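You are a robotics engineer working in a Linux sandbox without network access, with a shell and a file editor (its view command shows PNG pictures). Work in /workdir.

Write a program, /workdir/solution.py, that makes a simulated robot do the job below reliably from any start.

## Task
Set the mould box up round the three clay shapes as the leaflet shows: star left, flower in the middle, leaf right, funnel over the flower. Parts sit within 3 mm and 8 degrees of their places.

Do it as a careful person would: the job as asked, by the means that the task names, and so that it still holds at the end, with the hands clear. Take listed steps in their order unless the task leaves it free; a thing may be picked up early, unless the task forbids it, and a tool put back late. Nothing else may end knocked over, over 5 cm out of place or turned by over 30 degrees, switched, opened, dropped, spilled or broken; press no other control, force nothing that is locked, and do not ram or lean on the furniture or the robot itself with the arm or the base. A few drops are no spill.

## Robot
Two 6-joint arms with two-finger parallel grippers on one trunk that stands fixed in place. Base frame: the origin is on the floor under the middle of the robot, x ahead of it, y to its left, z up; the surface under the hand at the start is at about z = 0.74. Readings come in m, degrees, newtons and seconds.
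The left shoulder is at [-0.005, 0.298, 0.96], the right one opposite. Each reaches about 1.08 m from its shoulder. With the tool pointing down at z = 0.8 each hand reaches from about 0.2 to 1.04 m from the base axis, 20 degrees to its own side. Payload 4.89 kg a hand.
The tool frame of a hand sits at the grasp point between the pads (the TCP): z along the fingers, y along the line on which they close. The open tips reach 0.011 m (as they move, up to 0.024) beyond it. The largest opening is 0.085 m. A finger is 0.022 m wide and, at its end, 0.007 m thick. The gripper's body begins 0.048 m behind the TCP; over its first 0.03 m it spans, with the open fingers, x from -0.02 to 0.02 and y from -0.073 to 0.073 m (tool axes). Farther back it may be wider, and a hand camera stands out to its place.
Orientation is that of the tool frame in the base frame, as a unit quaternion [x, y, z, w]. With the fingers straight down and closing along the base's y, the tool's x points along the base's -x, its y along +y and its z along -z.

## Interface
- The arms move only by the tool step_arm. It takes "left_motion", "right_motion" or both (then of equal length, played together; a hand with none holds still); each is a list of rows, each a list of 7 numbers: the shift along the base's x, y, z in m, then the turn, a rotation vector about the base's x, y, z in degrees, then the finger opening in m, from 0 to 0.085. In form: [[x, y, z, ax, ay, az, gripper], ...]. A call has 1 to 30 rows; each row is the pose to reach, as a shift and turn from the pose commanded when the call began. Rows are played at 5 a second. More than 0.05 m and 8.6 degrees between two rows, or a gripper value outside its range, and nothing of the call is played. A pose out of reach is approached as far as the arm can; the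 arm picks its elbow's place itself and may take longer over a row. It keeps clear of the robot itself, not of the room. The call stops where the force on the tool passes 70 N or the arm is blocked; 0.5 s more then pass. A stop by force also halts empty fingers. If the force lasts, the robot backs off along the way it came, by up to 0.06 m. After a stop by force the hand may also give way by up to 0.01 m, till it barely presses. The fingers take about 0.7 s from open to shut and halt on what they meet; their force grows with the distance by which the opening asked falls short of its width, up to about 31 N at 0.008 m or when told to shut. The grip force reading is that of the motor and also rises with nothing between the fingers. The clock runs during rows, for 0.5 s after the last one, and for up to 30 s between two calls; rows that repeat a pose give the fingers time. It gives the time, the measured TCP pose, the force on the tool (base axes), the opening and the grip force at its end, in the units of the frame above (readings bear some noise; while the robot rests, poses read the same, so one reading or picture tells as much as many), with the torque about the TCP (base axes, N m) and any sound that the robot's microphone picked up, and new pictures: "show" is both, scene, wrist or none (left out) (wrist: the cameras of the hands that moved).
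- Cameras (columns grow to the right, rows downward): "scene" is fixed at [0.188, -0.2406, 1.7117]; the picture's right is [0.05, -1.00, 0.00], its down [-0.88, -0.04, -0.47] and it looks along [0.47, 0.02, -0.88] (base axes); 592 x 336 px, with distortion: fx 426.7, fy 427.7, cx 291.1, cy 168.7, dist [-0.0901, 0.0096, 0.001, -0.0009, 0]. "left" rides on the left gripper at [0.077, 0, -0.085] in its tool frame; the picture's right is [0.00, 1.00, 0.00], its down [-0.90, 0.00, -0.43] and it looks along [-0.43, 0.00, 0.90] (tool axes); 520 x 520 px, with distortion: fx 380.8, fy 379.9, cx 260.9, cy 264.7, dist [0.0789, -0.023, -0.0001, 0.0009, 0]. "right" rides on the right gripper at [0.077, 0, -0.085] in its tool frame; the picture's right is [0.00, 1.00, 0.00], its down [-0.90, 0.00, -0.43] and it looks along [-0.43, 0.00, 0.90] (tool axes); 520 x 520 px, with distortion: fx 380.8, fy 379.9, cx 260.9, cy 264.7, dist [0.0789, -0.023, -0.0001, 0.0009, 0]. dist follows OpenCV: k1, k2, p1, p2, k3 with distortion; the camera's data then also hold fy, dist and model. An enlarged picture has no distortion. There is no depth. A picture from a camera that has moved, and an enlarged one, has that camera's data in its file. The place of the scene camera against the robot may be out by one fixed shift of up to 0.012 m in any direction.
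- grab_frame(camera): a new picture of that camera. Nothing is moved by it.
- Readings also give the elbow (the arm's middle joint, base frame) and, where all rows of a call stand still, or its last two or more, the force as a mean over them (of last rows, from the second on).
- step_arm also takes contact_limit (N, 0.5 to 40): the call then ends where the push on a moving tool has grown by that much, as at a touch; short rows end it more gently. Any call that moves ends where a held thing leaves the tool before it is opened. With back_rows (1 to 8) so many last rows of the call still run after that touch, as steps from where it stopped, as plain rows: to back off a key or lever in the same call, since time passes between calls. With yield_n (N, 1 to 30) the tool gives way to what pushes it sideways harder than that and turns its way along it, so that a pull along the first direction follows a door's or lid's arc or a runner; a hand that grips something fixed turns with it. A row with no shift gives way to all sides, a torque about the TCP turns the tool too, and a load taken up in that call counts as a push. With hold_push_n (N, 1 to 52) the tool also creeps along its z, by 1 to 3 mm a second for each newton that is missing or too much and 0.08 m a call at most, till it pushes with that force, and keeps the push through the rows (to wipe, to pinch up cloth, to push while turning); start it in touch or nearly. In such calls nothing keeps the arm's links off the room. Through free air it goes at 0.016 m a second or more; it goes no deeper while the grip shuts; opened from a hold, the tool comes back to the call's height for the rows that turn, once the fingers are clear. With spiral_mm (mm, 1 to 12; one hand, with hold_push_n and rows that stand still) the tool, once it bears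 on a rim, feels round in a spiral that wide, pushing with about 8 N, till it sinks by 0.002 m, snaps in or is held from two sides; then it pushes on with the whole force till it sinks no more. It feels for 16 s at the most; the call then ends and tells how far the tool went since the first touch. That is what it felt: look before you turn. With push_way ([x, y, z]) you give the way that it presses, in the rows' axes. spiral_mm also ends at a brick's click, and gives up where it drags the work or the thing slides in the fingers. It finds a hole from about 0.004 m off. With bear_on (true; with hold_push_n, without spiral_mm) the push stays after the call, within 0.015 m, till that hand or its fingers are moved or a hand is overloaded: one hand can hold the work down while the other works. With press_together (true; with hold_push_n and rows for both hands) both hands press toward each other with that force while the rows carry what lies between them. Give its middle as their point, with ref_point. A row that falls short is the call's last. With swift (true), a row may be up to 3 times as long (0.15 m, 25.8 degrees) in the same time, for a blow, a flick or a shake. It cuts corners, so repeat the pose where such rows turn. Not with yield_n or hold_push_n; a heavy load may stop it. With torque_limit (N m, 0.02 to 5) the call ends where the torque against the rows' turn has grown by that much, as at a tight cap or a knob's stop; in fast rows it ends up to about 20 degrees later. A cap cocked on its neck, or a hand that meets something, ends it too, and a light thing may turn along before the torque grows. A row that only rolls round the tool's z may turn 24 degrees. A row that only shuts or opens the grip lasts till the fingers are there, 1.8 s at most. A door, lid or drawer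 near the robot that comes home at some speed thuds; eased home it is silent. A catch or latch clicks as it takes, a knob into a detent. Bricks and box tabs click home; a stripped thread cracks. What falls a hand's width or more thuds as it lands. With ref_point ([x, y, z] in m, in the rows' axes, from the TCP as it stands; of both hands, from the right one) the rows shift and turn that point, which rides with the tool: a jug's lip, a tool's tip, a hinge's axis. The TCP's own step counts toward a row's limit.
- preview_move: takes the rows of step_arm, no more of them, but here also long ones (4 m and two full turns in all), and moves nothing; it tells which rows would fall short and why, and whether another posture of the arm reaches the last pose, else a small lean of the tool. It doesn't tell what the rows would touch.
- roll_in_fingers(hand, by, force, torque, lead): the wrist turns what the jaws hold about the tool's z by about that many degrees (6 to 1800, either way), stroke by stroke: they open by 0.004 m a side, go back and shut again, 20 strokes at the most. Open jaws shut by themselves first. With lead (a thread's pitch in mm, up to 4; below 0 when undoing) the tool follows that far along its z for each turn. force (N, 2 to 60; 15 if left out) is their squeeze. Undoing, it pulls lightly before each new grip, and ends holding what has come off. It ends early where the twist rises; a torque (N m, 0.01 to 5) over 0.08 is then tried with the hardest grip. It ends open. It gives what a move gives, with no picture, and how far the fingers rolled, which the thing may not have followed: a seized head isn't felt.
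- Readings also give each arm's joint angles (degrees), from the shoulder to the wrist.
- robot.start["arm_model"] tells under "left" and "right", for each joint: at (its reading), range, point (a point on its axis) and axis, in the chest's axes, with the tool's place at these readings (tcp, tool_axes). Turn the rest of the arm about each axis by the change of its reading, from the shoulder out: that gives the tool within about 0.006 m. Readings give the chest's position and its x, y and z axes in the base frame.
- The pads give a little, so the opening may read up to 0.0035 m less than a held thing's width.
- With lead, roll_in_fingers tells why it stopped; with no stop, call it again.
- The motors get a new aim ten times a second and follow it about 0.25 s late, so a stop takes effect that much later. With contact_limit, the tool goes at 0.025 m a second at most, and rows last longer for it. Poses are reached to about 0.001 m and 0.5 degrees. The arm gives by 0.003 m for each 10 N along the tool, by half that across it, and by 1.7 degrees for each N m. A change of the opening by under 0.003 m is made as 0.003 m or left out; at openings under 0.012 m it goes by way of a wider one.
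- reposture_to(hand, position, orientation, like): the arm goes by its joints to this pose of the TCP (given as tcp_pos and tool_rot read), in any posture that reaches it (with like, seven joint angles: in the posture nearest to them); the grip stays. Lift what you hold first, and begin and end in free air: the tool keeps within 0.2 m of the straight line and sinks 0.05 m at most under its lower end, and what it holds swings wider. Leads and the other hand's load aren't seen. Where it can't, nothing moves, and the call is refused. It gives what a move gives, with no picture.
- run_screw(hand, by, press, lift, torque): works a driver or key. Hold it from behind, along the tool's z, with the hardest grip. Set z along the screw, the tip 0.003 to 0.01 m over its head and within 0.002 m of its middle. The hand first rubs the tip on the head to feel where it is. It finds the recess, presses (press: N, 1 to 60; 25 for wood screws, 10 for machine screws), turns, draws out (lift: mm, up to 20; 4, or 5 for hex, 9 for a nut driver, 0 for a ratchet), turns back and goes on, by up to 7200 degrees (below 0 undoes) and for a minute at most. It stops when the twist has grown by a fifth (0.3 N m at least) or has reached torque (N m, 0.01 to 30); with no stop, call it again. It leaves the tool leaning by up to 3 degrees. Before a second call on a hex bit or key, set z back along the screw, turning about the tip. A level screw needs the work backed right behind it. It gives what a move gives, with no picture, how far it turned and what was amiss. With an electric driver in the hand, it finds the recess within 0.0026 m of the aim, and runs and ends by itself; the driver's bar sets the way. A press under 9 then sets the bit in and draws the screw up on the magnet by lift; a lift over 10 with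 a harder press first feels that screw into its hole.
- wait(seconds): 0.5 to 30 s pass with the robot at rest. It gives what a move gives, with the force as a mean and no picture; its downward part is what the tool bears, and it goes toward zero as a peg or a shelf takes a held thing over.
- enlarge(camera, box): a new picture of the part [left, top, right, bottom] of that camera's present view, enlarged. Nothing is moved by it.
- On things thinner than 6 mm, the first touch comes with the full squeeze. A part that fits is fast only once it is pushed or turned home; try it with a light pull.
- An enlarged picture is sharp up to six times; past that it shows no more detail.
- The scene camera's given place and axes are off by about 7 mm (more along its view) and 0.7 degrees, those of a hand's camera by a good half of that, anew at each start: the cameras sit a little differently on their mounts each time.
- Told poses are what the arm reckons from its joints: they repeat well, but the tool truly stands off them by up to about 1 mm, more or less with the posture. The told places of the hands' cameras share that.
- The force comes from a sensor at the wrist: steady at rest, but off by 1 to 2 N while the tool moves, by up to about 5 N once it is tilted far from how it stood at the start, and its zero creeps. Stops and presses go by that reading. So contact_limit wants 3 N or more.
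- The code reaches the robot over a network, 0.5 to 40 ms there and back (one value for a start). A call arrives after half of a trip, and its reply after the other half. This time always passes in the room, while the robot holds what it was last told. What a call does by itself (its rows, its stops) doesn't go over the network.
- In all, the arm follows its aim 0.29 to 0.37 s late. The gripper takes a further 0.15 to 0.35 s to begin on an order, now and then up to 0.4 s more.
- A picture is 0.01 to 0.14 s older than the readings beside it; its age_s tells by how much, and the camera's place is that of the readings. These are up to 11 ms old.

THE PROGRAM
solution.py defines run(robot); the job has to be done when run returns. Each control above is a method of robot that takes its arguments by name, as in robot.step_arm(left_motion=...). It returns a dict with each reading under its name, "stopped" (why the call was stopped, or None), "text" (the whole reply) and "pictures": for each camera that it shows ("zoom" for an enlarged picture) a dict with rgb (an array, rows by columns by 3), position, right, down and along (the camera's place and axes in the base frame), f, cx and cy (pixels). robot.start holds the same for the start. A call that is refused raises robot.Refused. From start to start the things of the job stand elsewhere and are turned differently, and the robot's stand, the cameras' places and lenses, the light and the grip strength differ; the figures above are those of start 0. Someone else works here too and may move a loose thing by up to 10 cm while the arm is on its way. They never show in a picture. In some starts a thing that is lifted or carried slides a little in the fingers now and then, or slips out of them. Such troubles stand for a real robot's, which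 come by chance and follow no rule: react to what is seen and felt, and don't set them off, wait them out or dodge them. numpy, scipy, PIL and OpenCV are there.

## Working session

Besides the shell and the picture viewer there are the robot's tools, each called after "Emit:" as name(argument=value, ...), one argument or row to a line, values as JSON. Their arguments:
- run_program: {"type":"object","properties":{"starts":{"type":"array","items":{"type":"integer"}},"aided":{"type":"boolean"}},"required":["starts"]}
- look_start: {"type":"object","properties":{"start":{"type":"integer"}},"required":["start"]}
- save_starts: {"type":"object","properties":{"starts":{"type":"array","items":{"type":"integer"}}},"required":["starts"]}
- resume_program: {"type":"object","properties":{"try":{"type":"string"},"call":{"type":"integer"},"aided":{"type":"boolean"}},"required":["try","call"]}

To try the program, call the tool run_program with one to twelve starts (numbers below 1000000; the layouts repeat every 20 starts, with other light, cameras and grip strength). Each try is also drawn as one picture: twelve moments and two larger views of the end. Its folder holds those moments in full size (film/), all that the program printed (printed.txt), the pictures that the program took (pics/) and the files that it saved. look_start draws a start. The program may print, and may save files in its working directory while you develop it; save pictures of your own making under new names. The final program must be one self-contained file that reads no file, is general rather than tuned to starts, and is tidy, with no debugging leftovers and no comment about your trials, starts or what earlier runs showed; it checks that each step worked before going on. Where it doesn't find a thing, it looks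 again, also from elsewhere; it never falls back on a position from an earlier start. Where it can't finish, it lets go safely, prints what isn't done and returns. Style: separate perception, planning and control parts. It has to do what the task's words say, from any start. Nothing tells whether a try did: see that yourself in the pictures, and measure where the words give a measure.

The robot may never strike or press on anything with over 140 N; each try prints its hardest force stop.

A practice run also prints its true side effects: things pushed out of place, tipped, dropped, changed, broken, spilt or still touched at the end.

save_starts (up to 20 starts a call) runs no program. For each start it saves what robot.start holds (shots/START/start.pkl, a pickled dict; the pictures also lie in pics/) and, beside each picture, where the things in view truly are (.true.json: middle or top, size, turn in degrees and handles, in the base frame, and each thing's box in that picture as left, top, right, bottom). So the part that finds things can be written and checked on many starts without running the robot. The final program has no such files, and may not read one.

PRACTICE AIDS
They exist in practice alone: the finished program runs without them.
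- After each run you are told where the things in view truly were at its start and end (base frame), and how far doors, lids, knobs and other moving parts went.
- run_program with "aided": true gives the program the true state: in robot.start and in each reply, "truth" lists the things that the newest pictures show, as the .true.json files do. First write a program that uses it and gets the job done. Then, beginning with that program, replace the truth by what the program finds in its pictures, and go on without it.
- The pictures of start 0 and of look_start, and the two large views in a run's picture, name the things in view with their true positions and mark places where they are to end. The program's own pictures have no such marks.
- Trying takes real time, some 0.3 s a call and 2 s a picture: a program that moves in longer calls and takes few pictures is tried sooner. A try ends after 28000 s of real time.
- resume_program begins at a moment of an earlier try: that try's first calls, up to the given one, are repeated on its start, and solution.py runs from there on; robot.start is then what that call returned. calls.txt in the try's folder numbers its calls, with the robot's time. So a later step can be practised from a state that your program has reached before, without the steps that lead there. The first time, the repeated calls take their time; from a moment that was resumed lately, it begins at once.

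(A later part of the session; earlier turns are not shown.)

Emit:
run_program(
  starts=[71,91,72,76,77,78],
  aided=true,
)

```text
start 71: the program ran to its end; ended at 1364 s after 626 calls; force stops 0; side effects: none; picture: runs/025_start71/film.png
truly, at the start (base frame, m): cream clay star middle [0.428, -0.141, 0.751], turned -60.0 degrees; brown clay flower middle [0.446, -0.248, 0.751], turned -95.0 degrees; grey clay leaf middle [0.45, -0.005, 0.752], turned 58.0 degrees; pink key stud middle [0.479, 0.019, 0.764], turned -4.0 degrees; pink key stud middle [0.496, 0.077, 0.764], turned -25.0 degrees; long blue wall middle [0.533, 0.24, 0.781], turned -90.0 degrees; long blue wall middle [0.643, 0.24, 0.781], turned -90.0 degrees; short blue wall middle [0.698, 0.24, 0.781], turned -90.0 degrees; short blue wall middle [0.588, 0.24, 0.781], turned -90.0 degrees; orange corner clip middle [0.585, -0.122, 0.761], turned -90.0 degrees; orange corner clip middle [0.738, -0.155, 0.761], turned -110.0 degrees; orange corner clip middle [0.574, -0.182, 0.761], turned -121.0 degrees; orange corner clip middle [0.678, -0.116, 0.761], turned -127.0 degrees; white funnel bridge middle [0.689, -0.314, 0.773], turned -172.0 degrees; yellow t-shirt middle [0.617, -0.475, 0.775], its own corners (two of the hem, then the upper outer ends) [[0.536, -0.47, 0.742], [0.612, -0.452, 0.741], [0.633, -0.573, 0.741], [0.556, -0.402, 0.743]], the middle of its top edge [0.709, -0.528, 0.742], 17% lying open; black mould base middle [0.628, 0.02, 0.763], turned -90.0 degrees
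truly, at the end (base frame, m): cream clay star middle [0.628, 0.062, 0.775], turned -90.0 degrees; brown clay flower middle [0.628, 0.02, 0.775], turned 90.0 degrees; grey clay leaf middle [0.628, -0.022, 0.775], turned -90.0 degrees; pink key stud middle [0.602, -0.002, 0.776], turned -51.0 degrees; pink key stud middle [0.654, 0.04, 0.776], turned -15.0 degrees; long blue wall middle [0.669, 0.02, 0.788], turned -90.0 degrees; long blue wall middle [0.588, 0.02, 0.788], turned -90.0 degrees; short blue wall middle [0.628, -0.048, 0.788], turned -180.0 degrees; short blue wall middle [0.629, 0.088, 0.788], turned 180.0 degrees; orange corner clip middle [0.661, 0.08, 0.811], turned -180.0 degrees; orange corner clip middle [0.595, 0.08, 0.811], turned -90.0 degrees; orange corner clip middle [0.595, -0.041, 0.811], turned 0.0 degrees; orange corner clip middle [0.661, -0.04, 0.811], turned 90.0 degrees; white funnel bridge middle [0.628, 0.02, 0.827], turned 90.0 degrees; black mould base middle [0.628, 0.02, 0.763], turned -90.0 degrees; mould parts board middle [0.618, 0.02, 0.753], turned -90.0 degrees
The stud is in place.
The stud is in place.
Trouble: the leaf is no longer where it was
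The star is in place.
The leaf is in place.
The flower is in place.
The long wall is in place.
The long wall is in place.
The short wall is in place.
Trouble: the short wall has left the left hand
The short wall is in place.
The clip is in place.
The clip is in place.
The clip is in place.
Trouble: the clip has shifted in the fingers too far to be set in
Trouble: the clip has shifted in the fingers too far to be set in
The clip is in place.
The bridge is in place.
The mould box is set up.

start 91: the program ran to its end; ended at 928 s after 451 calls; force stops 0; side effects: none; picture: runs/025_start91/film.png
truly, at the start (base frame, m): cream clay star middle [0.428, -0.142, 0.751], turned -60.0 degrees; brown clay flower middle [0.446, -0.248, 0.751], turned -95.0 degrees; grey clay leaf middle [0.45, -0.005, 0.752], turned 58.0 degrees; long blue wall middle [0.533, 0.24, 0.781], turned -90.0 degrees; long blue wall middle [0.643, 0.24, 0.781], turned -90.0 degrees; short blue wall middle [0.698, 0.24, 0.781], turned -90.0 degrees; short blue wall middle [0.588, 0.24, 0.781], turned -90.0 degrees; orange corner clip middle [0.586, -0.122, 0.761], turned -90.0 degrees; orange corner clip middle [0.739, -0.154, 0.761], turned -110.0 degrees; orange corner clip middle [0.574, -0.182, 0.761], turned -121.0 degrees; orange corner clip middle [0.678, -0.116, 0.761], turned -127.0 degrees; white funnel bridge middle [0.689, -0.314, 0.773], turned -172.0 degrees; yellow t-shirt middle [0.617, -0.475, 0.775], its own corners (two of the hem, then the upper outer ends) [[0.537, -0.47, 0.742], [0.612, -0.452, 0.741], [0.634, -0.573, 0.741], [0.556, -0.402, 0.743]], the middle of its top edge [0.709, -0.527, 0.742], 17% lying open; black mould base middle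 [0.628, 0.02, 0.763], turned -90.0 degrees; mould parts board middle [0.618, 0.02, 0.753], turned -90.0 degrees; mould leaflet middle [0.883, 0.018, 0.873], turned -91.0 degrees
truly, at the end (base frame, m): cream clay star middle [0.628, 0.062, 0.775], turned 90.0 degrees; brown clay flower middle [0.628, 0.02, 0.775], turned 90.0 degrees; grey clay leaf middle [0.628, -0.022, 0.775], turned 90.0 degrees; pink key stud middle [0.602, -0.001, 0.776], turned -18.0 degrees; pink key stud middle [0.654, 0.041, 0.776], turned 14.0 degrees; long blue wall middle [0.669, 0.02, 0.788], turned -90.0 degrees; long blue wall middle [0.588, 0.02, 0.788], turned -90.0 degrees; short blue wall middle [0.628, -0.048, 0.788], turned -180.0 degrees; short blue wall middle [0.628, 0.088, 0.788], turned 180.0 degrees; orange corner clip middle [0.661, 0.081, 0.811], turned 180.0 degrees; orange corner clip middle [0.595, 0.08, 0.811], turned -89.0 degrees; orange corner clip middle [0.595, -0.04, 0.811], turned 0.0 degrees; orange corner clip middle [0.661, -0.04, 0.811], turned 90.0 degrees; white funnel bridge middle [0.628, 0.02, 0.827], turned 90.0 degrees; black mould base middle [0.628, 0.02, 0.763], turned -90.0 degrees; mould parts board middle [0.618, 0.02, 0.753], turned -90.0 degrees
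The stud is in place.
The stud is in place.
The leaf is in place.
The star is in place.
The flower is in place.
The long wall is in place.
The long wall is in place.
The short wall is in place.
The short wall is in place.
The clip is in place.
The clip is in place.
The clip is in place.
The clip is in place.
The bridge is in place.
The mould box is set up.

start 72: the program ran to its end; ended at 1395 s after 642 calls; force stops 0; side effects: none; picture: runs/025_start72/film.png
truly, at the start (base frame, m): cream clay star middle [0.476, -0.246, 0.751], turned 139.0 degrees; brown clay flower middle [0.633, -0.32, 0.763], turned 105.0 degrees; grey clay leaf middle [0.603, -0.181, 0.765], turned -69.0 degrees; pink key stud middle [0.578, 0.073, 0.764], turned -112.0 degrees; pink key stud middle [0.555, 0.04, 0.764], turned -173.0 degrees; long blue wall middle [0.583, 0.19, 0.781], turned -90.0 degrees; long blue wall middle [0.693, 0.19, 0.781], turned -90.0 degrees; short blue wall middle [0.748, 0.19, 0.781], turned -90.0 degrees; short blue wall middle [0.638, 0.19, 0.781], turned -90.0 degrees; orange corner clip middle [0.795, 0.05, 0.761], turned 173.0 degrees; orange corner clip middle [0.665, -0.163, 0.761], turned -85.0 degrees; orange corner clip middle [0.795, -0.17, 0.761], turned -14.0 degrees; orange corner clip middle [0.807, -0.08, 0.761], turned 84.0 degrees; white funnel bridge middle [0.776, -0.332, 0.773], turned 28.0 degrees; black mould base middle [0.678, -0.03, 0.763], turned -90.0 degrees; mould parts board middle [0.668, -0.03, 0.753], turned -90.0 degrees
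truly, at the end (base frame, m): cream clay star middle [0.678, 0.013, 0.775], turned -90.0 degrees; brown clay flower middle [0.678, -0.03, 0.775], turned -90.0 degrees; grey clay leaf middle [0.678, -0.071, 0.775], turned -90.0 degrees; pink key stud middle [0.704, -0.009, 0.776], turned -105.0 degrees; pink key stud middle [0.652, -0.051, 0.776], turned -152.0 degrees; long blue wall middle [0.718, -0.03, 0.788], turned -90.0 degrees; long blue wall middle [0.637, -0.029, 0.788], turned -90.0 degrees; short blue wall middle [0.678, -0.098, 0.788], turned -180.0 degrees; short blue wall middle [0.678, 0.038, 0.788], turned -180.0 degrees; orange corner clip middle [0.711, 0.031, 0.811], turned 179.0 degrees; orange corner clip middle [0.644, -0.09, 0.811], turned 0.0 degrees; orange corner clip middle [0.711, -0.09, 0.811], turned 90.0 degrees; orange corner clip middle [0.645, 0.031, 0.811], turned -90.0 degrees; white funnel bridge middle [0.677, -0.03, 0.827], turned 90.0 degrees; black mould base middle [0.678, -0.029, 0.763], turned -90.0 degrees; mould parts board middle [0.668, -0.03, 0.753], turned -90.0 degrees
The stud is in place.
Trouble: the fingers shut to 0.0 mm on a stud of 12.8 mm
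Trouble: the stud has to be put aside for now
Trouble: the stud has left the left hand
The stud is in place.
The leaf is in place.
The star is in place.
The flower is in place.
The long wall is in place.
The long wall is in place.
The short wall is in place.
The short wall is in place.
The clip is in place.
Trouble: the clip has shifted in the fingers too far to be set in
The clip is in place.
The clip is in place.
Trouble: the clip has left the right hand
The clip is in place.
The bridge is in place.
The mould box is set up.

start 76: the program ran to its end; ended at 1244 s after 565 calls; force stops 0; side effects: none; picture: runs/025_start76/film.png
truly, at the start (base frame, m): cream clay star middle [0.563, -0.23, 0.765], turned -90.0 degrees; brown clay flower middle [0.573, -0.382, 0.763], turned -5.0 degrees; grey clay leaf middle [0.492, -0.212, 0.752], turned 104.0 degrees; pink key stud middle [0.483, 0.063, 0.746], turned -80.0 degrees; pink key stud middle [0.498, -0.262, 0.752], turned -63.0 degrees; long blue wall middle [0.583, 0.19, 0.781], turned -90.0 degrees; long blue wall middle [0.693, 0.19, 0.781], turned -90.0 degrees; short blue wall middle [0.748, 0.19, 0.781], turned -90.0 degrees; short blue wall middle [0.638, 0.19, 0.781], turned -90.0 degrees; orange corner clip middle [0.635, -0.182, 0.761], turned 78.0 degrees; orange corner clip middle [0.674, -0.246, 0.761], turned -109.0 degrees; orange corner clip middle [0.635, 0.101, 0.761], turned 11.0 degrees; orange corner clip middle [0.798, -0.213, 0.761], turned -25.0 degrees; white funnel bridge middle [0.755, -0.319, 0.773], turned 177.0 degrees; yellow t-shirt middle [0.667, -0.525, 0.775], its own corners (two of the hem, then the upper outer ends) [[0.586, -0.52, 0.742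], [0.662, -0.502, 0.741], [0.683, -0.623, 0.741], [0.606, -0.452, 0.743]], the middle of its top edge [0.759, -0.578, 0.742], 17% lying open; black mould base middle [0.678, -0.03, 0.763], turned -90.0 degrees
truly, at the end (base frame, m): cream clay star middle [0.678, 0.012, 0.775], turned -90.0 degrees; brown clay flower middle [0.678, -0.03, 0.775], turned 90.0 degrees; grey clay leaf middle [0.678, -0.072, 0.775], turned -90.0 degrees; pink key stud middle [0.704, -0.009, 0.776], turned 109.0 degrees; pink key stud middle [0.652, -0.051, 0.776], turned -29.0 degrees; long blue wall middle [0.719, -0.03, 0.788], turned -90.0 degrees; long blue wall middle [0.637, -0.031, 0.788], turned -90.0 degrees; short blue wall middle [0.679, -0.098, 0.788], turned -180.0 degrees; short blue wall middle [0.679, 0.038, 0.788], turned -180.0 degrees; orange corner clip middle [0.711, 0.031, 0.811], turned 180.0 degrees; orange corner clip middle [0.711, -0.091, 0.811], turned 90.0 degrees; orange corner clip middle [0.645, -0.091, 0.811], turned 0.0 degrees; orange corner clip middle [0.645, 0.031, 0.811], turned -90.0 degrees; white funnel bridge middle [0.678, -0.031, 0.827], turned 90.0 degrees; black mould base middle [0.678, -0.03, 0.763], turned -90.0 degrees; mould parts board middle [0.668, -0.03, 0.753], turned -90.0 degrees
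Trouble: the stud has left the left hand
Trouble: the stud has left the left hand
The stud is in place.
The stud is in place.
The leaf is in place.
The star is in place.
The flower is in place.
The long wall is in place.
The long wall is in place.
The short wall is in place.
The short wall is in place.
The clip is in place.
The clip is in place.
Trouble: the clip is no longer where it was
The clip is in place.
The clip is in place.
The bridge is in place.
The mould box is set up.

start 77: the program ran to its end; ended at 1020 s after 500 calls; force stops 0; side effects: none; picture: runs/025_start77/film.png
truly, at the start (base frame, m): cream clay star middle [0.52, -0.277, 0.751], turned 176.0 degrees; brown clay flower middle [0.519, -0.367, 0.751], turned 58.0 degrees; grey clay leaf middle [0.559, -0.195, 0.75], turned -1.0 degrees; pink key stud middle [0.608, -0.008, 0.764], turned -111.0 degrees; pink key stud middle [0.603, 0.036, 0.764], turned 33.0 degrees; long blue wall middle [0.633, 0.14, 0.781], turned -90.0 degrees; long blue wall middle [0.743, 0.14, 0.781], turned -90.0 degrees; short blue wall middle [0.798, 0.14, 0.781], turned -90.0 degrees; short blue wall middle [0.688, 0.14, 0.781], turned -90.0 degrees; orange corner clip middle [0.845, -0.218, 0.761], turned -36.0 degrees; orange corner clip middle [0.678, -0.222, 0.761], turned -65.0 degrees; orange corner clip middle [0.755, -0.222, 0.761], turned -90.0 degrees; orange corner clip middle [0.819, -0.291, 0.761], turned 57.0 degrees; white funnel bridge middle [0.701, -0.436, 0.773], turned -74.0 degrees; yellow t-shirt middle [0.717, -0.575, 0.775], its own corners (two of the hem, then the upper outer ends) [[0.636, -0.57, 0.742], [0.712, -0.552, 0.741], [0.733, -0.673, 0.741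], [0.656, -0.502, 0.743]], the middle of its top edge [0.809, -0.628, 0.742], 17% lying open; black mould base middle [0.728, -0.08, 0.763], turned -90.0 degrees
truly, at the end (base frame, m): cream clay star middle [0.728, -0.039, 0.775], turned -90.0 degrees; brown clay flower middle [0.728, -0.081, 0.775], turned 90.0 degrees; grey clay leaf middle [0.728, -0.122, 0.775], turned 90.0 degrees; pink key stud middle [0.754, -0.059, 0.776], turned 105.0 degrees; pink key stud middle [0.702, -0.102, 0.776], turned -29.0 degrees; long blue wall middle [0.769, -0.08, 0.788], turned -90.0 degrees; long blue wall middle [0.688, -0.08, 0.788], turned -90.0 degrees; short blue wall middle [0.728, -0.149, 0.788], turned 180.0 degrees; short blue wall middle [0.728, -0.012, 0.788], turned 180.0 degrees; orange corner clip middle [0.695, -0.02, 0.811], turned -90.0 degrees; orange corner clip middle [0.695, -0.141, 0.811], turned 0.0 degrees; orange corner clip middle [0.761, -0.02, 0.811], turned -180.0 degrees; orange corner clip middle [0.761, -0.141, 0.811], turned 90.0 degrees; white funnel bridge middle [0.728, -0.082, 0.827], turned -90.0 degrees; black mould base middle [0.728, -0.08, 0.763], turned -90.0 degrees; mould parts board middle [0.718, -0.08, 0.753], turned -90.0 degrees
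The stud is in place.
The stud is in place.
The leaf is in place.
The star is in place.
The flower is in place.
The long wall is in place.
The long wall is in place.
The short wall is in place.
The short wall is in place.
The clip is in place.
The clip is in place.
The clip is in place.
The clip is in place.
Trouble: the bridge sits 2.3 mm and 0 degrees off its place
The bridge is in place.
The mould box is set up.

start 78: the program ran to its end; ended at 1050 s after 487 calls; force stops 0; side effects: none; picture: runs/025_start78/film.png
truly, at the start (base frame, m): cream clay star middle [0.563, -0.291, 0.763], turned 102.0 degrees; brown clay flower middle [0.587, -0.381, 0.763], turned 103.0 degrees; grey clay leaf middle [0.513, -0.22, 0.765], turned -90.0 degrees; pink key stud middle [0.451, -0.215, 0.752], turned 102.0 degrees; pink key stud middle [0.432, -0.306, 0.752], turned -124.0 degrees; long blue wall middle [0.533, 0.14, 0.781], turned -90.0 degrees; long blue wall middle [0.643, 0.14, 0.781], turned -90.0 degrees; short blue wall middle [0.698, 0.14, 0.781], turned -90.0 degrees; short blue wall middle [0.588, 0.14, 0.781], turned -90.0 degrees; orange corner clip middle [0.741, -0.109, 0.761], turned -137.0 degrees; orange corner clip middle [0.755, -0.264, 0.761], turned -99.0 degrees; orange corner clip middle [0.655, -0.222, 0.761], turned -90.0 degrees; orange corner clip middle [0.595, -0.211, 0.761], turned -127.0 degrees; white funnel bridge middle [0.725, -0.406, 0.773], turned -178.0 degrees; yellow t-shirt middle [0.617, -0.575, 0.775], its own corners (two of the hem, then the upper outer ends) [[0.536, -0.57, 0.742], [0.612, -0.552, 0.741], [0.633, -0.673, 0.741], [0.556, -0.502, 0.743]], the middle of its top edge [0.709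, -0.628, 0.742], 17% lying open; black mould base middle [0.628, -0.08, 0.763], turned -90.0 degrees
truly, at the end (base frame, m): cream clay star middle [0.628, -0.038, 0.775], turned -90.0 degrees; brown clay flower middle [0.628, -0.08, 0.775], turned -90.0 degrees; grey clay leaf middle [0.628, -0.122, 0.775], turned -90.0 degrees; pink key stud middle [0.654, -0.059, 0.776], turned 168.0 degrees; pink key stud middle [0.602, -0.101, 0.776], turned 30.0 degrees; long blue wall middle [0.669, -0.08, 0.788], turned -90.0 degrees; long blue wall middle [0.588, -0.08, 0.788], turned -90.0 degrees; short blue wall middle [0.628, -0.148, 0.788], turned -180.0 degrees; short blue wall middle [0.628, -0.012, 0.788], turned -180.0 degrees; orange corner clip middle [0.661, -0.14, 0.811], turned 90.0 degrees; orange corner clip middle [0.595, -0.019, 0.811], turned -89.0 degrees; orange corner clip middle [0.662, -0.019, 0.811], turned 180.0 degrees; orange corner clip middle [0.595, -0.141, 0.811], turned 0.0 degrees; white funnel bridge middle [0.629, -0.08, 0.827], turned 90.0 degrees; black mould base middle [0.628, -0.08, 0.763], turned -90.0 degrees; mould parts board middle [0.618, -0.08, 0.753], turned -90.0 degrees
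The stud is in place.
The stud is in place.
The leaf is in place.
Trouble: the fingers shut to 0.0 mm on a star of 30.2 mm
The star is in place.
The flower is in place.
The long wall is in place.
The long wall is in place.
The short wall is in place.
The short wall is in place.
The clip is in place.
The clip is in place.
The clip is in place.
The clip is in place.
The bridge is in place.
The mould box is set up.
```

```bash
cd /workdir/runs; for s in 71 72 76 78; do echo "== $s"; grep -E "TROUBLE|STOPPED|ANYPICK|TEXT|PLAN" 025_start$s/log.txt | grep -B1 -E "TROUBLE|STOPPED" | cut -c1-170; done; echo; grep -n "PLAN bridge" -A75 025_start77/log.txt | grep -vE "fit [0-9]+ (clip|stud|star|leaf|flower)" | cut -c1-170
```

```text
== 71
[265s cpu53] PLAN leaf cost 7.8 right->left w 13/25 gripcost 0.6 tilt 17/15 seat 0 tcp [-2.4  0.  27.2]
[275s cpu53] TROUBLE in advance/mount/take the leaf is no longer where it was
--
[733s cpu84] PLAN short wall cost 0.3 left->left w 6/6 gripcost 0.1 tilt 0/0 seat 1 tcp [-0.   0.  59.4]
[753s cpu84] STOPPED stopped in row 9 (left hand): the held thing left the tool; the commanded pose is now the measured one call 343
[753s cpu84] TROUBLE in advance/mount/insert/travel the short wall has left the left hand
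--
[1021s cpu99] PLAN clip cost 0.3 right->right w 18/18 gripcost 0.2 tilt 1/0 seat 3 tcp [21.5  0.  27.4]
[1040s cpu100] TROUBLE in advance/mount/insert/measure_seat the clip has shifted in the fingers too far to be set in
[1122s cpu111] PLAN clip cost 7.6 right->left w 18/18 gripcost 0.0 tilt 0/30 seat 3 tcp [ 0.  31.4 22.4]
[1186s cpu112] TROUBLE in advance/mount/insert/measure_seat the clip has shifted in the fingers too far to be set in
== 72
[184s cpu48] PLAN stud cost 2.7 left->left w 13/13 gripcost 1.4 tilt 15/15 seat 1 tcp [-5.4 -3.1 28.2]
[206s cpu48] TROUBLE in advance/mount/take/shut_on the fingers shut to 0.0 mm on a stud of 12.8 mm
--
[264s cpu63] ANYPICK left w 24.7 room 9 cost 3.4 tilt 0
[298s cpu63] TROUBLE in advance the stud has to be put aside for now
[369s cpu75] PLAN stud cost 7.8 left->right w 5/13 gripcost 1.1 tilt 3/0 seat 1 tcp [ 0.  0. 26.]
[402s cpu75] STOPPED stopped in row 13 (left hand): the held thing left the tool; the commanded pose is now the measured one call 156
[402s cpu75] TROUBLE in advance/mount/hand_over/travel the stud has left the left hand
--
[997s cpu110] PLAN clip cost 0.5 right->right w 18/18 gripcost 0.2 tilt 0/0 seat 1 tcp [ 0.  21.5 27.4]
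[1025s cpu111] TROUBLE in advance/mount/insert/measure_seat the clip has shifted in the fingers too far to be set in
--
[1198s cpu124] PLAN clip cost 2.4 right->right w 18/18 gripcost 1.2 tilt 15/15 seat 3 tcp [ 0.  20.3 28.4]
[1217s cpu124] STOPPED stopped in row 6 (right hand): the held thing left the tool; the commanded pose is now the measured one call 553
[1217s cpu124] TROUBLE in advance/mount/insert/travel the clip has left the right hand
== 76
[142s cpu48] PLAN stud cost 7.8 left->right w 5/13 gripcost 1.1 tilt 3/0 seat 0 tcp [ 0.  0. 26.]
[170s cpu48] STOPPED stopped in row 7 (left hand): the held thing left the tool; the commanded pose is now the measured one call 57
[170s cpu48] TROUBLE in advance/mount/hand_over/travel the stud has left the left hand
[237s cpu66] PLAN stud cost 7.4 left->right w 5/13 gripcost 0.8 tilt 0/0 seat 0 tcp [ 0.  0. 26.]
[267s cpu66] STOPPED stopped in row 6 (left hand): the held thing left the tool; the commanded pose is now the measured one call 93
[267s cpu66] TROUBLE in advance/mount/hand_over/travel the stud has left the left hand
--
[1034s cpu116] PLAN clip cost 0.4 right->right w 18/18 gripcost 0.2 tilt 1/0 seat 2 tcp [21.5  0.  27.4]
[1044s cpu116] TROUBLE in advance/mount/take the clip is no longer where it was
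== 78
[347s cpu61] PLAN star cost 1.3 right->right w 30/30 gripcost 1.1 tilt 0/0 seat 0 tcp [ 0.   0.  26.7]
[362s cpu61] TROUBLE in advance/mount/take/shut_on the fingers shut to 0.0 mm on a star of 30.2 mm

547:[845s cpu79] PLAN bridge cost 0.3 right->right w 46/46 gripcost 0.0 tilt 0/0 seat 0 tcp [ 0.   0.  51.8]
548-[852s cpu79]    fit 412 bridge pics [149] sup 0.81/1.00 n385 d [ 1.2 -1.3  0.9] [ 0. -0.  0.]
549-[852s cpu79]    fit 413 bridge pics [149] sup 0.83/1.00 n389 d [ 0.1 -0.3 -0.1] [ 0.1 -0.2  0.1]
550-[852s cpu79]    fit 414 bridge pics [149] sup 0.83/1.00 n388 d [-0. -0.  0.] [ 0.1 -0.2  0.1]
551-[855s cpu79]   creep  err [-0.26  0.25  0.59] 0.27 F [ 0.4 -0.8  0. ] call 412
552-[857s cpu79]   creep  err [ 0.83  0.2  -0.41] 0.32 F [ 0.3 -0.8  0. ] call 413
553-[859s cpu79]  shut 44.7 vs 46.0
554-[867s cpu79]    fit 415 bridge pics [150] sup 0.82/1.00 n298 d [-0.3  0.5  0.1] [-0.3 -0.6 -0.4]
555-[867s cpu79]    fit 416 bridge pics [150] sup 0.72/1.00 n295 d [-0.2  0.1  0.4] [0.6 0.1 0. ]
556-[867s cpu79]    fit 417 bridge pics [150] sup 0.44/1.00 n149 d [ 0.2 -0.4  4.2] [3.8 2.3 0.2]
557-[867s cpu79]    fit 418 bridge pics [150] sup 0.33/1.00 n186 d [ 1.6 -3.1  6.4] [ 1.3 -0.4  1.5]
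558-[867s cpu79]    fit 419 bridge pics [150] sup 0.32/1.00 n184 d [ 2.  -3.5  7.8] [8.2 3.7 1.6]
559-[867s cpu79]    fit 420 bridge pics [150] sup 0.23/1.00 n183 d [-0.1 -0.5 -1.1] [-4.1 -2.1 -1.4]
560-[867s cpu79]    fit 421 bridge pics [150] sup 0.23/1.00 n184 d [-0.  -0.7  1.5] [ 2.1  0.8 -0.8]
561-[867s cpu79]    fit 422 bridge pics [150] sup 0.43/1.00 n258 d [ 1.7 -2.7  0.3] [-12.4  -7.9   2.2]
562-[867s cpu79]    fit 423 bridge pics [150] sup 0.32/1.00 n216 d [ 0.7 -1.2  0.7] [-2.  -0.6 -1. ]
563-[867s cpu79]    fit 424 bridge pics [150] sup 0.49/1.00 n296 d [ 1.1 -2.8  3.8] [-6.1 -2.3  1.6]
564-[867s cpu79]    fit 425 bridge pics [150] sup 0.70/1.00 n291 d [ 0.4 -1.2  0.8] [-5.1 -3.3  0.2]
565-[867s cpu79]    fit 426 bridge pics [150] sup 0.82/1.00 n298 d [ 0.2 -0.4  0.1] [-0.3 -0.6 -0.4]
566-[867s cpu79]    fit 427 bridge pics [150] sup 0.51/1.00 n318 d [-0.3  1.7 -0.8] [-0.2  0.4 -1.9]
567-[867s cpu79]    fit 428 bridge pics [150] sup 0.50/1.00 n337 d [-1.   2.8  0. ] [ 6.5  3.5 -2. ]
568-[867s cpu79]    fit 429 bridge pics [150] sup 0.24/1.00 n377 d [ 0.9 -2.9  4.9] [ 5.4  0.3 -2.3]
569-[867s cpu79]    fit 430 bridge pics [150] sup 0.19/1.00 n355 d [-0.2  0.   0.8] [ 2.4 -0.8 -2.5]
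570-[867s cpu79]    fit 431 bridge pics [150] sup 0.20/1.00 n339 d [-0.1  0.1  2.9] [ 2.3  1.5 -0.2]
571-[867s cpu79]    fit 432 bridge pics [150] sup 0.13/1.00 n289 d [ 1.3 -1.3  0.8] [-5.6 -3.9 -2.9]
572-[867s cpu79]    fit 433 bridge pics [150] sup 0.14/1.00 n303 d [-0.   0.6  0.8] [-0.1  0.2 -1.3]
573-[867s cpu79]    fit 434 bridge pics [150] sup 0.15/1.00 n365 d [ 2.1 -1.1  0.8] [-4.2 -2.5 -4.2]
574-[867s cpu80]    fit 435 bridge pics [150] sup 0.15/1.00 n352 d [ 1.7 -2.7  3.5] [-0.8  0.5  0.7]
575-[867s cpu80]    fit 436 base pics [151] sup 0.67/1.00 n926 d [ 0.1 -0.2 -0.1] [0. 0. 0.]
576-[867s cpu80]    fit 437 base pics [151] sup 0.67/1.00 n926 d [ 0.1 -0.2 -0.1] [0. 0. 0.]
577-[867s cpu80]    fit 438 long wall pics [151] sup 0.70/0.70 n52 d [ 0.1 -0.   0. ] [ 0.   0.1 -0.1]
578-[867s cpu80]    fit 439 long wall pics [151] sup 0.31/0.31 n48 d [0. 0. 0.] [-0.   0.1  0. ]
579-[870s cpu80]   creep  err [0.56 0.52 0.64] 0.28 F [-0.2 -0.8 -0.6] call 420
580-[870s cpu80]    fit 440 bridge pics [152] sup 0.80/1.00 n298 d [ 0.  0. -0.] [ 0.1 -0.1 -0. ]
581-[870s cpu80]    fit 441 bridge pics [152] sup 0.80/1.00 n296 d [ 0.   0.  -0.1] [ 0.1 -0.1 -0. ]
582-[870s cpu80]    fit 442 bridge pics [152] sup 0.42/1.00 n148 d [-2.6  4.2 -1.8] [2.4 1.5 0.8]
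583-[870s cpu80]    fit 443 bridge pics [152] sup 0.32/1.00 n188 d [ 2.5 -3.9  6.2] [ 1.3 -1.6  2.1]
584-[870s cpu80]    fit 444 bridge pics [152] sup 0.30/1.00 n178 d [ 1.5 -2.4  0.9] [-1.6 -1.5  1.2]
585-[870s cpu80]    fit 445 bridge pics [152] sup 0.29/1.00 n176 d [ 0.2 -0.3  2.6] [ 3.1  3.2 -0.1]
586-[870s cpu80]    fit 446 bridge pics [152] sup 0.28/1.00 n167 d [ 0.3 -1.  -0.5] [-0.9 -0.7 -0.6]
587-[870s cpu80]    fit 447 bridge pics [152] sup 0.28/1.00 n251 d [ 0.7 -1.5  0. ] [-7.3 -3.9  2. ]
588-[870s cpu80]    fit 448 bridge pics [152] sup 0.41/1.00 n262 d [ 0.9 -1.3  0. ] [-5.1 -3.7  3.1]
589-[870s cpu80]    fit 449 bridge pics [152] sup 0.43/1.00 n270 d [ 1.3 -1.8 -0.3] [-3.3 -2.1  2.2]
590-[870s cpu80]    fit 450 bridge pics [152] sup 0.72/1.00 n289 d [ 0.8 -1.7  0.7] [-4.8 -2.8  0.7]
591-[870s cpu80]    fit 451 bridge pics [152] sup 0.80/1.00 n295 d [ 1.  -1.7  1.9] [ 0.1 -0.1 -0. ]
592-[870s cpu80]    fit 452 bridge pics [152] sup 0.50/1.00 n334 d [-0.8  2.3 -2.2] [-0.3 -0.1 -2.1]
593-[870s cpu80]    fit 453 bridge pics [152] sup 0.50/1.00 n334 d [-1.3  3.2 -2.2] [ 6.7  3.9 -2.2]
594-[870s cpu80]    fit 454 bridge pics [152] sup 0.50/1.00 n335 d [-0.9  2.4 -1.4] [13.6  7.6 -2.2]
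595-[870s cpu80]    fit 455 bridge pics [152] sup 0.22/1.00 n349 d [-0.7  1.7 -1.3] [3.6 2.9 1.2]
596-[870s cpu80]    fit 456 bridge pics [152] sup 0.19/1.00 n334 d [ 0.8 -1.9  5. ] [1.6 1.1 1.1]
597-[870s cpu80]    fit 457 bridge pics [152] sup 0.19/1.00 n300 d [-0.1 -0.1  0.5] [-0.5 -0.4  0.5]
598-[870s cpu80]    fit 458 bridge pics [152] sup 0.13/1.00 n309 d [ 1.  -2.6  5.6] [1.  0.5 1.8]
599-[870s cpu80]    fit 459 bridge pics [152] sup 0.17/1.00 n356 d [ 3.1 -3.3  3.7] [-4.5 -3.4 -2.9]
600-[870s cpu80]    fit 460 bridge pics [152] sup 0.18/1.00 n368 d [-1.4  0.8 -3.1] [-0.1 -0.3  1.6]
601-[870s cpu81]    fit 461 base pics [153] sup 0.67/1.00 n917 d [-0.1  0.1  0.2] [ 0.  0. -0.]
602-[870s cpu81]    fit 462 base pics [153] sup 0.67/1.00 n917 d [-0.1  0.1  0.2] [ 0.  0. -0.]
603-[870s cpu81]    fit 463 long wall pics [153] sup 0.80/0.81 n99 d [ 0.1 -0.   0. ] [ 0.  -0.  -0.1]
604-[870s cpu81]    fit 464 long wall pics [153] sup 0.22/0.23 n33 d [ 0.1 -0.  -0. ] [0.  0.1 0. ]
605-[873s cpu81]   creep  err [-0.33 -0.52 -0.31] 0.21 F [-0.3 -1.  -0.2] call 423
606-[876s cpu81]   creep  err [-0.23  0.08  0.19] 0.32 F [-0.3 -0.8  0.3] call 424
607-[880s cpu81] done insert call 426
608-[880s cpu81]    fit 465 base pics [154] sup 0.69/1.00 n1157 d [-0.3 -0.  -0.1] [-0.  -0.  -0.1]
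609-[880s cpu81]    fit 466 base pics [154] sup 0.69/1.00 n1157 d [-0.3 -0.  -0.1] [-0.  -0.  -0.1]
610-[880s cpu81]    fit 467 bridge pics [155] sup 0.82/1.00 n404 d [-1.   0.  -1.7] [ 0. -0.  0.]
611-[880s cpu81]    fit 468 bridge pics [155] sup 0.84/1.00 n403 d [-0.1  2.   0.2] [ 0.  -0.2  0.1]
612-[880s cpu81]    fit 469 bridge pics [155] sup 0.84/1.00 n403 d [-0.1 -0.  -0.1] [ 0.  -0.2  0.1]
613-[891s cpu82]    fit 470 bridge pics [156, 157] sup 0.75/1.00 n866 d [-0.2  2.2 -0.1] [0.2 0.2 0.3]
614-[891s cpu82]    fit 471 base pics [158] sup 0.74/1.00 n1427 d [ 0.  -0.1 -0. ] [ 0.  -0.   0.2]
615-[891s cpu82]    fit 472 base pics [158] sup 0.74/1.00 n1427 d [ 0.  -0.1 -0. ] [ 0.  -0.   0.2]
616-[891s cpu82] measured right bridge [726.8 -77.6 826.1] [726.8 -77.6 805.1] t0.3 y0.1
617-[891s cpu82] TROUBLE in advance/mount/confirm the bridge sits 2.3 mm and 0 degrees off its place
618-[941s cpu84]    fit 473 base pics [159, 160, 161, 162, 163, 164, 165, 166, 167] sup 0.63/1.00 n10816 d [ 0.8 -0.1  0.2] [-0.  -0.  -0.1]
619-[941s cpu86]    fit 474 base pics [159, 160, 161, 162, 163, 164, 165, 166, 167] sup 0.63/1.00 n10816 d [ 0.8 -0.1  0.2] [-0.  -0.  -0.2]
620-[941s cpu86]    fit 475 long wall pics [167, 162, 163, 160] sup 0.29/0.42 n238 d [ 0.1 -0.6 -1.2] [ 0.9  0.3 -0.1]
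621-[941s cpu86]    fit 476 short wall pics [161, 162, 167, 159] sup 0.29/0.47 n179 d [-0.8  0.3  0.5] [0.9 0.7 0.4]
622-[941s cpu86]    fit 477 long wall pics [160, 162, 167, 163] sup 0.47/0.61 n350 d [0.1 0.9 0.7] [-1.8 -2.3 -0.5]
--
659:[962s cpu89] PLAN bridge cost 0.3 right->right w 46/46 gripcost 0.0 tilt 0/0 seat 0 tcp [ 0.   0.  51.8]
660-[968s cpu90]    fit 511 bridge pics [174] sup 0.78/1.00 n399 d [-0.  -2.1  0.1] [-0. -0.  0.]
661-[968s cpu90]    fit 512 bridge pics [174] sup 0.82/1.00 n399 d [-0.1 -0.1  0.2] [-0.1 -0.4 -0.1]
662-[968s cpu90]    fit 513 bridge pics [174] sup 0.82/1.00 n399 d [-0.1 -0.   0.1] [-0.1 -0.3 -0.1]
663-[970s cpu90]   creep  err [ 0.08 -0.47  0.44] 0.33 F [-0.9 -1.1  0.4] call 470
664-[973s cpu90]   creep  err [ 0.04  0.6  -0.36] 0.47 F [-0.4 -1.2  0.4] call 471
665-[975s cpu90]  shut 44.7 vs 46.0
666-[979s cpu90]    fit 514 bridge pics [175] sup 0.82/1.00 n301 d [ 0.  -0.3 -0.2] [ 0.1  0.  -0.6]
667-[979s cpu90]    fit 515 bridge pics [175] sup 0.82/1.00 n301 d [ 0.  -0.3 -0.3] [ 0.1 -0.  -0.6]
668-[979s cpu90]    fit 516 bridge pics [175] sup 0.44/1.00 n142 d [-1.5  1.6  2.7] [ 4.6  2.7 -0. ]
669-[979s cpu90]    fit 517 bridge pics [175] sup 0.30/1.00 n196 d [ 2.1 -4.   6.7] [1.1 0.3 0.7]
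670-[979s cpu90]    fit 518 bridge pics [175] sup 0.30/1.00 n195 d [ 2.2 -4.3  9.7] [7.8 4.  1.4]
671-[979s cpu90]    fit 519 bridge pics [175] sup 0.23/1.00 n194 d [ 1.  -1.8  4.7] [3.9 2.3 0.4]
672-[979s cpu90]    fit 520 bridge pics [175] sup 0.20/1.00 n196 d [ 0.9 -1.8  2.2] [ 2.4  1.4 -0.1]
673-[979s cpu90]    fit 521 bridge pics [175] sup 0.42/1.00 n249 d [ 2.1 -3.1  2.5] [-9.3 -6.9  1.5]
674-[979s cpu90]    fit 522 bridge pics [175] sup 0.45/1.00 n279 d [ 0.7 -1.2 -1. ] [-7.9 -4.5  1.7]
675-[979s cpu90]    fit 523 bridge pics [175] sup 0.45/1.00 n280 d [ 1.6 -2.9  3.9] [-1.5 -0.6  1.7]
676-[979s cpu90]    fit 524 bridge pics [175] sup 0.72/1.00 n305 d [ 0.3 -1.2  0.6] [-4.7 -2.6  0. ]
677-[979s cpu90]    fit 525 bridge pics [175] sup 0.82/1.00 n301 d [ 0.  -0.3 -0.3] [ 0.1 -0.  -0.6]
678-[979s cpu90]    fit 526 bridge pics [175] sup 0.51/1.00 n343 d [0.3 0.3 1.5] [-0.   0.1 -2.5]
679-[979s cpu90]    fit 527 bridge pics [175] sup 0.52/1.00 n347 d [-1.3  2.9 -1.7] [ 7.1  3.6 -2.5]
680-[979s cpu90]    fit 528 bridge pics [175] sup 0.31/1.00 n396 d [ 1.4 -2.2  4.7] [7.6 4.  0.7]
681-[979s cpu90]    fit 529 bridge pics [175] sup 0.18/1.00 n355 d [ 0.9 -0.8  2.1] [-0.7 -1.2 -3. ]
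682-[979s cpu90]    fit 530 bridge pics [175] sup 0.17/1.00 n358 d [-0.1 -0.6  2.2] [2.5 1.4 1.7]
683-[979s cpu90]    fit 531 bridge pics [175] sup 0.12/1.00 n285 d [ 0.8 -0.1 -0.9] [-4.7 -3.  -3.3]
684-[979s cpu90]    fit 532 bridge pics [175] sup 0.13/1.00 n332 d [ 0.3 -0.9  0.9] [-0.4  0.   0.1]
685-[979s cpu90]    fit 533 bridge pics [175] sup 0.16/1.00 n269 d [ 1.7 -2.2  1.5] [-1.1 -2.  -2.5]
686-[979s cpu90]    fit 534 bridge pics [175] sup 0.16/1.00 n356 d [-0.3  0.4 -0.2] [0.7 0.9 0.7]
687-[979s cpu90]    fit 535 base pics [176] sup 0.77/1.00 n909 d [ 0.2  0.2 -0.3] [-0.  -0.  -0.1]
688-[979s cpu90]    fit 536 base pics [176] sup 0.77/1.00 n910 d [ 0.2  0.2 -0.3] [-0.  -0.  -0.1]
689-[979s cpu90]    fit 537 long wall pics [176] sup 0.70/0.70 n52 d [ 0.2 -0.   0. ] [0.  0.3 0.1]
690-[979s cpu90]    fit 538 long wall pics [176] sup 0.30/0.31 n48 d [-0.2 -0.   0. ] [0.  0.4 0.3]
691-[983s cpu90]   creep  err [0.22 0.23 0.05] 0.32 F [ 0.1 -1.1  0. ] call 478
692-[983s cpu91]    fit 539 bridge pics [177] sup 0.81/1.00 n301 d [-0. -0. -0.] [-0.1 -0.   0. ]
693-[983s cpu91]    fit 540 bridge pics [177] sup 0.81/1.00 n301 d [-0.  -0.  -0.1] [-0.1 -0.   0. ]
694-[983s cpu91]    fit 541 bridge pics [177] sup 0.45/1.00 n152 d [-1.7  2.8 -2. ] [0.9 0.5 0.8]
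695-[983s cpu91]    fit 542 bridge pics [177] sup 0.40/1.00 n195 d [ 1.6 -2.8  3.9] [ 0.5 -2.2  2.2]
696-[983s cpu91]    fit 543 bridge pics [177] sup 0.29/1.00 n189 d [-0.3 -0.6 -0.6] [-2.3 -2.2 -0.6]
697-[983s cpu91]    fit 544 bridge pics [177] sup 0.28/1.00 n185 d [ 0.2 -0.5  2.7] [2.6 2.  0.9]
698-[983s cpu91]    fit 545 bridge pics [177] sup 0.29/1.00 n172 d [ 0.6 -1.7  0.6] [-0.7 -1.8 -0.2]
699-[983s cpu91]    fit 546 bridge pics [177] sup 0.44/1.00 n247 d [ 0.1 -0.1 -0.5] [-5.6 -3.5  2.3]
700-[983s cpu91]    fit 547 bridge pics [177] sup 0.42/1.00 n280 d [ 2.1 -3.5  1.2] [-7.8 -4.9  2.3]
701-[983s cpu91]    fit 548 bridge pics [177] sup 0.47/1.00 n283 d [ 1.4 -2.6  2.4] [-5.2 -1.8  0.9]
702-[983s cpu91]    fit 549 bridge pics [177] sup 0.72/1.00 n308 d [ 0.8 -1.7  0.7] [-4.9 -2.7  0.6]
703-[983s cpu91]    fit 550 bridge pics [177] sup 0.81/1.00 n301 d [-0.  -0.1 -1.1] [-0.1 -0.   0. ]
704-[983s cpu91]    fit 551 bridge pics [177] sup 0.52/1.00 n351 d [-0.2  1.4 -1.3] [-0.3  0.3 -1.8]
705-[983s cpu91]    fit 552 bridge pics [177] sup 0.52/1.00 n346 d [-1.3  3.1 -2.5] [ 6.9  3.8 -2. ]
706-[983s cpu91]    fit 553 bridge pics [177] sup 0.38/1.00 n350 d [-1.   1.8 -1.7] [12.6  6.5 -1.2]
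707-[983s cpu91]    fit 554 bridge pics [177] sup 0.21/1.00 n365 d [-2.3  2.1 -4.2] [2.3 0.7 1.9]
708-[983s cpu91]    fit 555 bridge pics [177] sup 0.21/1.00 n363 d [0.2 0.  1.7] [1.3 1.4 0.5]
709-[983s cpu91]    fit 556 bridge pics [177] sup 0.17/1.00 n320 d [ 0.3 -0.9  2.7] [1.9 1.7 1.4]
710-[983s cpu91]    fit 557 bridge pics [177] sup 0.17/1.00 n336 d [ 0.6 -1.6  3. ] [-0.1  0.3  0.8]
711-[983s cpu91]    fit 558 bridge pics [177] sup 0.16/1.00 n363 d [ 3.6 -4.   5.5] [-5.9 -4.1 -3.3]
712-[983s cpu91]    fit 559 bridge pics [177] sup 0.16/1.00 n362 d [-1.2  1.7 -3. ] [0.7 1.2 1.6]
713-[983s cpu91]    fit 560 base pics [178] sup 0.73/1.00 n922 d [ 0.  -0.1 -0.2] [-0. -0.  0.]
714-[983s cpu91]    fit 561 base pics [178] sup 0.73/1.00 n922 d [ 0.  -0.1 -0.2] [-0. -0.  0.]
715-[983s cpu91]    fit 562 long wall pics [178] sup 0.77/0.78 n58 d [ 0.2 -0.   0. ] [0.  0.3 0.1]
716-[983s cpu91]    fit 563 long wall pics [178] sup 0.22/0.23 n33 d [ 0.3 -0.  -0. ] [-0.  0. -0.]
717-[986s cpu91]   creep  err [0.03 0.1  0.74] 0.21 F [-0.3 -1.5  0. ] call 481
718-[989s cpu91]   creep  err [ 0.23 -0.4   0.34] 0.31 F [-0.1 -2.1  2.1] call 482
719-[993s cpu91] done insert call 484
720-[993s cpu92]    fit 564 base pics [179] sup 0.71/1.00 n1128 d [0.  0.2 0. ] [-0.   0.   0.1]
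721-[993s cpu92]    fit 565 base pics [179] sup 0.71/1.00 n1128 d [0.  0.2 0. ] [-0.   0.   0.1]
722-[993s cpu92]    fit 566 bridge pics [180] sup 0.80/1.00 n400 d [ 0.3 -1.5  1.1] [ 0. -0.  0.]
723-[993s cpu92]    fit 567 bridge pics [180] sup 0.83/1.00 n398 d [ 0.2 -1.6  0.2] [ 0.2 -0.2 -0. ]
724-[993s cpu92]    fit 568 bridge pics [180] sup 0.83/1.00 n398 d [-0.1 -0.1  0.1] [ 0.2 -0.2 -0. ]
725-[1004s cpu92]    fit 569 bridge pics [181, 182] sup 0.79/1.00 n868 d [-0.  -1.6  0.3] [0.2 0.2 0.1]
726-[1004s cpu92]    fit 570 base pics [183] sup 0.75/1.00 n1469 d [-0.1 -0.1  0.2] [0. 0. 0.]
727-[1004s cpu93]    fit 571 base pics [183] sup 0.75/1.00 n1470 d [-0.1 -0.1  0.2] [0. 0. 0.]
728-[1004s cpu93] measured right bridge [727.3 -79.7 826.1] [727.3 -79.7 805.1] t0.0 y-0.1
729-[1004s cpu93] done mount call 492
730-[1020s cpu94]    fit 572 base pics [184, 185, 186, 187] sup 0.68/1.00 n7395 d [ 0.1 -0.1 -0.2] [ 0.  -0.   0.1]
731-[1020s cpu95]    fit 573 base pics [184, 185, 186, 187] sup 0.68/1.00 n7395 d [ 0.1 -0.1 -0.2] [ 0.  -0.   0.1]
732-[1020s cpu95]    fit 574 long wall pics [186, 185, 184, 187] sup 0.34/0.36 n232 d [-0.3  0.  -0.6] [-0.1  2.  -0.1]
733-[1020s cpu95]    fit 575 short wall pics [186, 184, 185, 187] sup 0.37/0.38 n139 d [-0.8 -0.  -0.4] [-0.1  0.3 -0.2]
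734-[1020s cpu95]    fit 576 long wall pics [184, 185, 186, 187] sup 0.64/0.71 n330 d [-0.1  0.5 -0.3] [-0.   0.2 -0. ]
```

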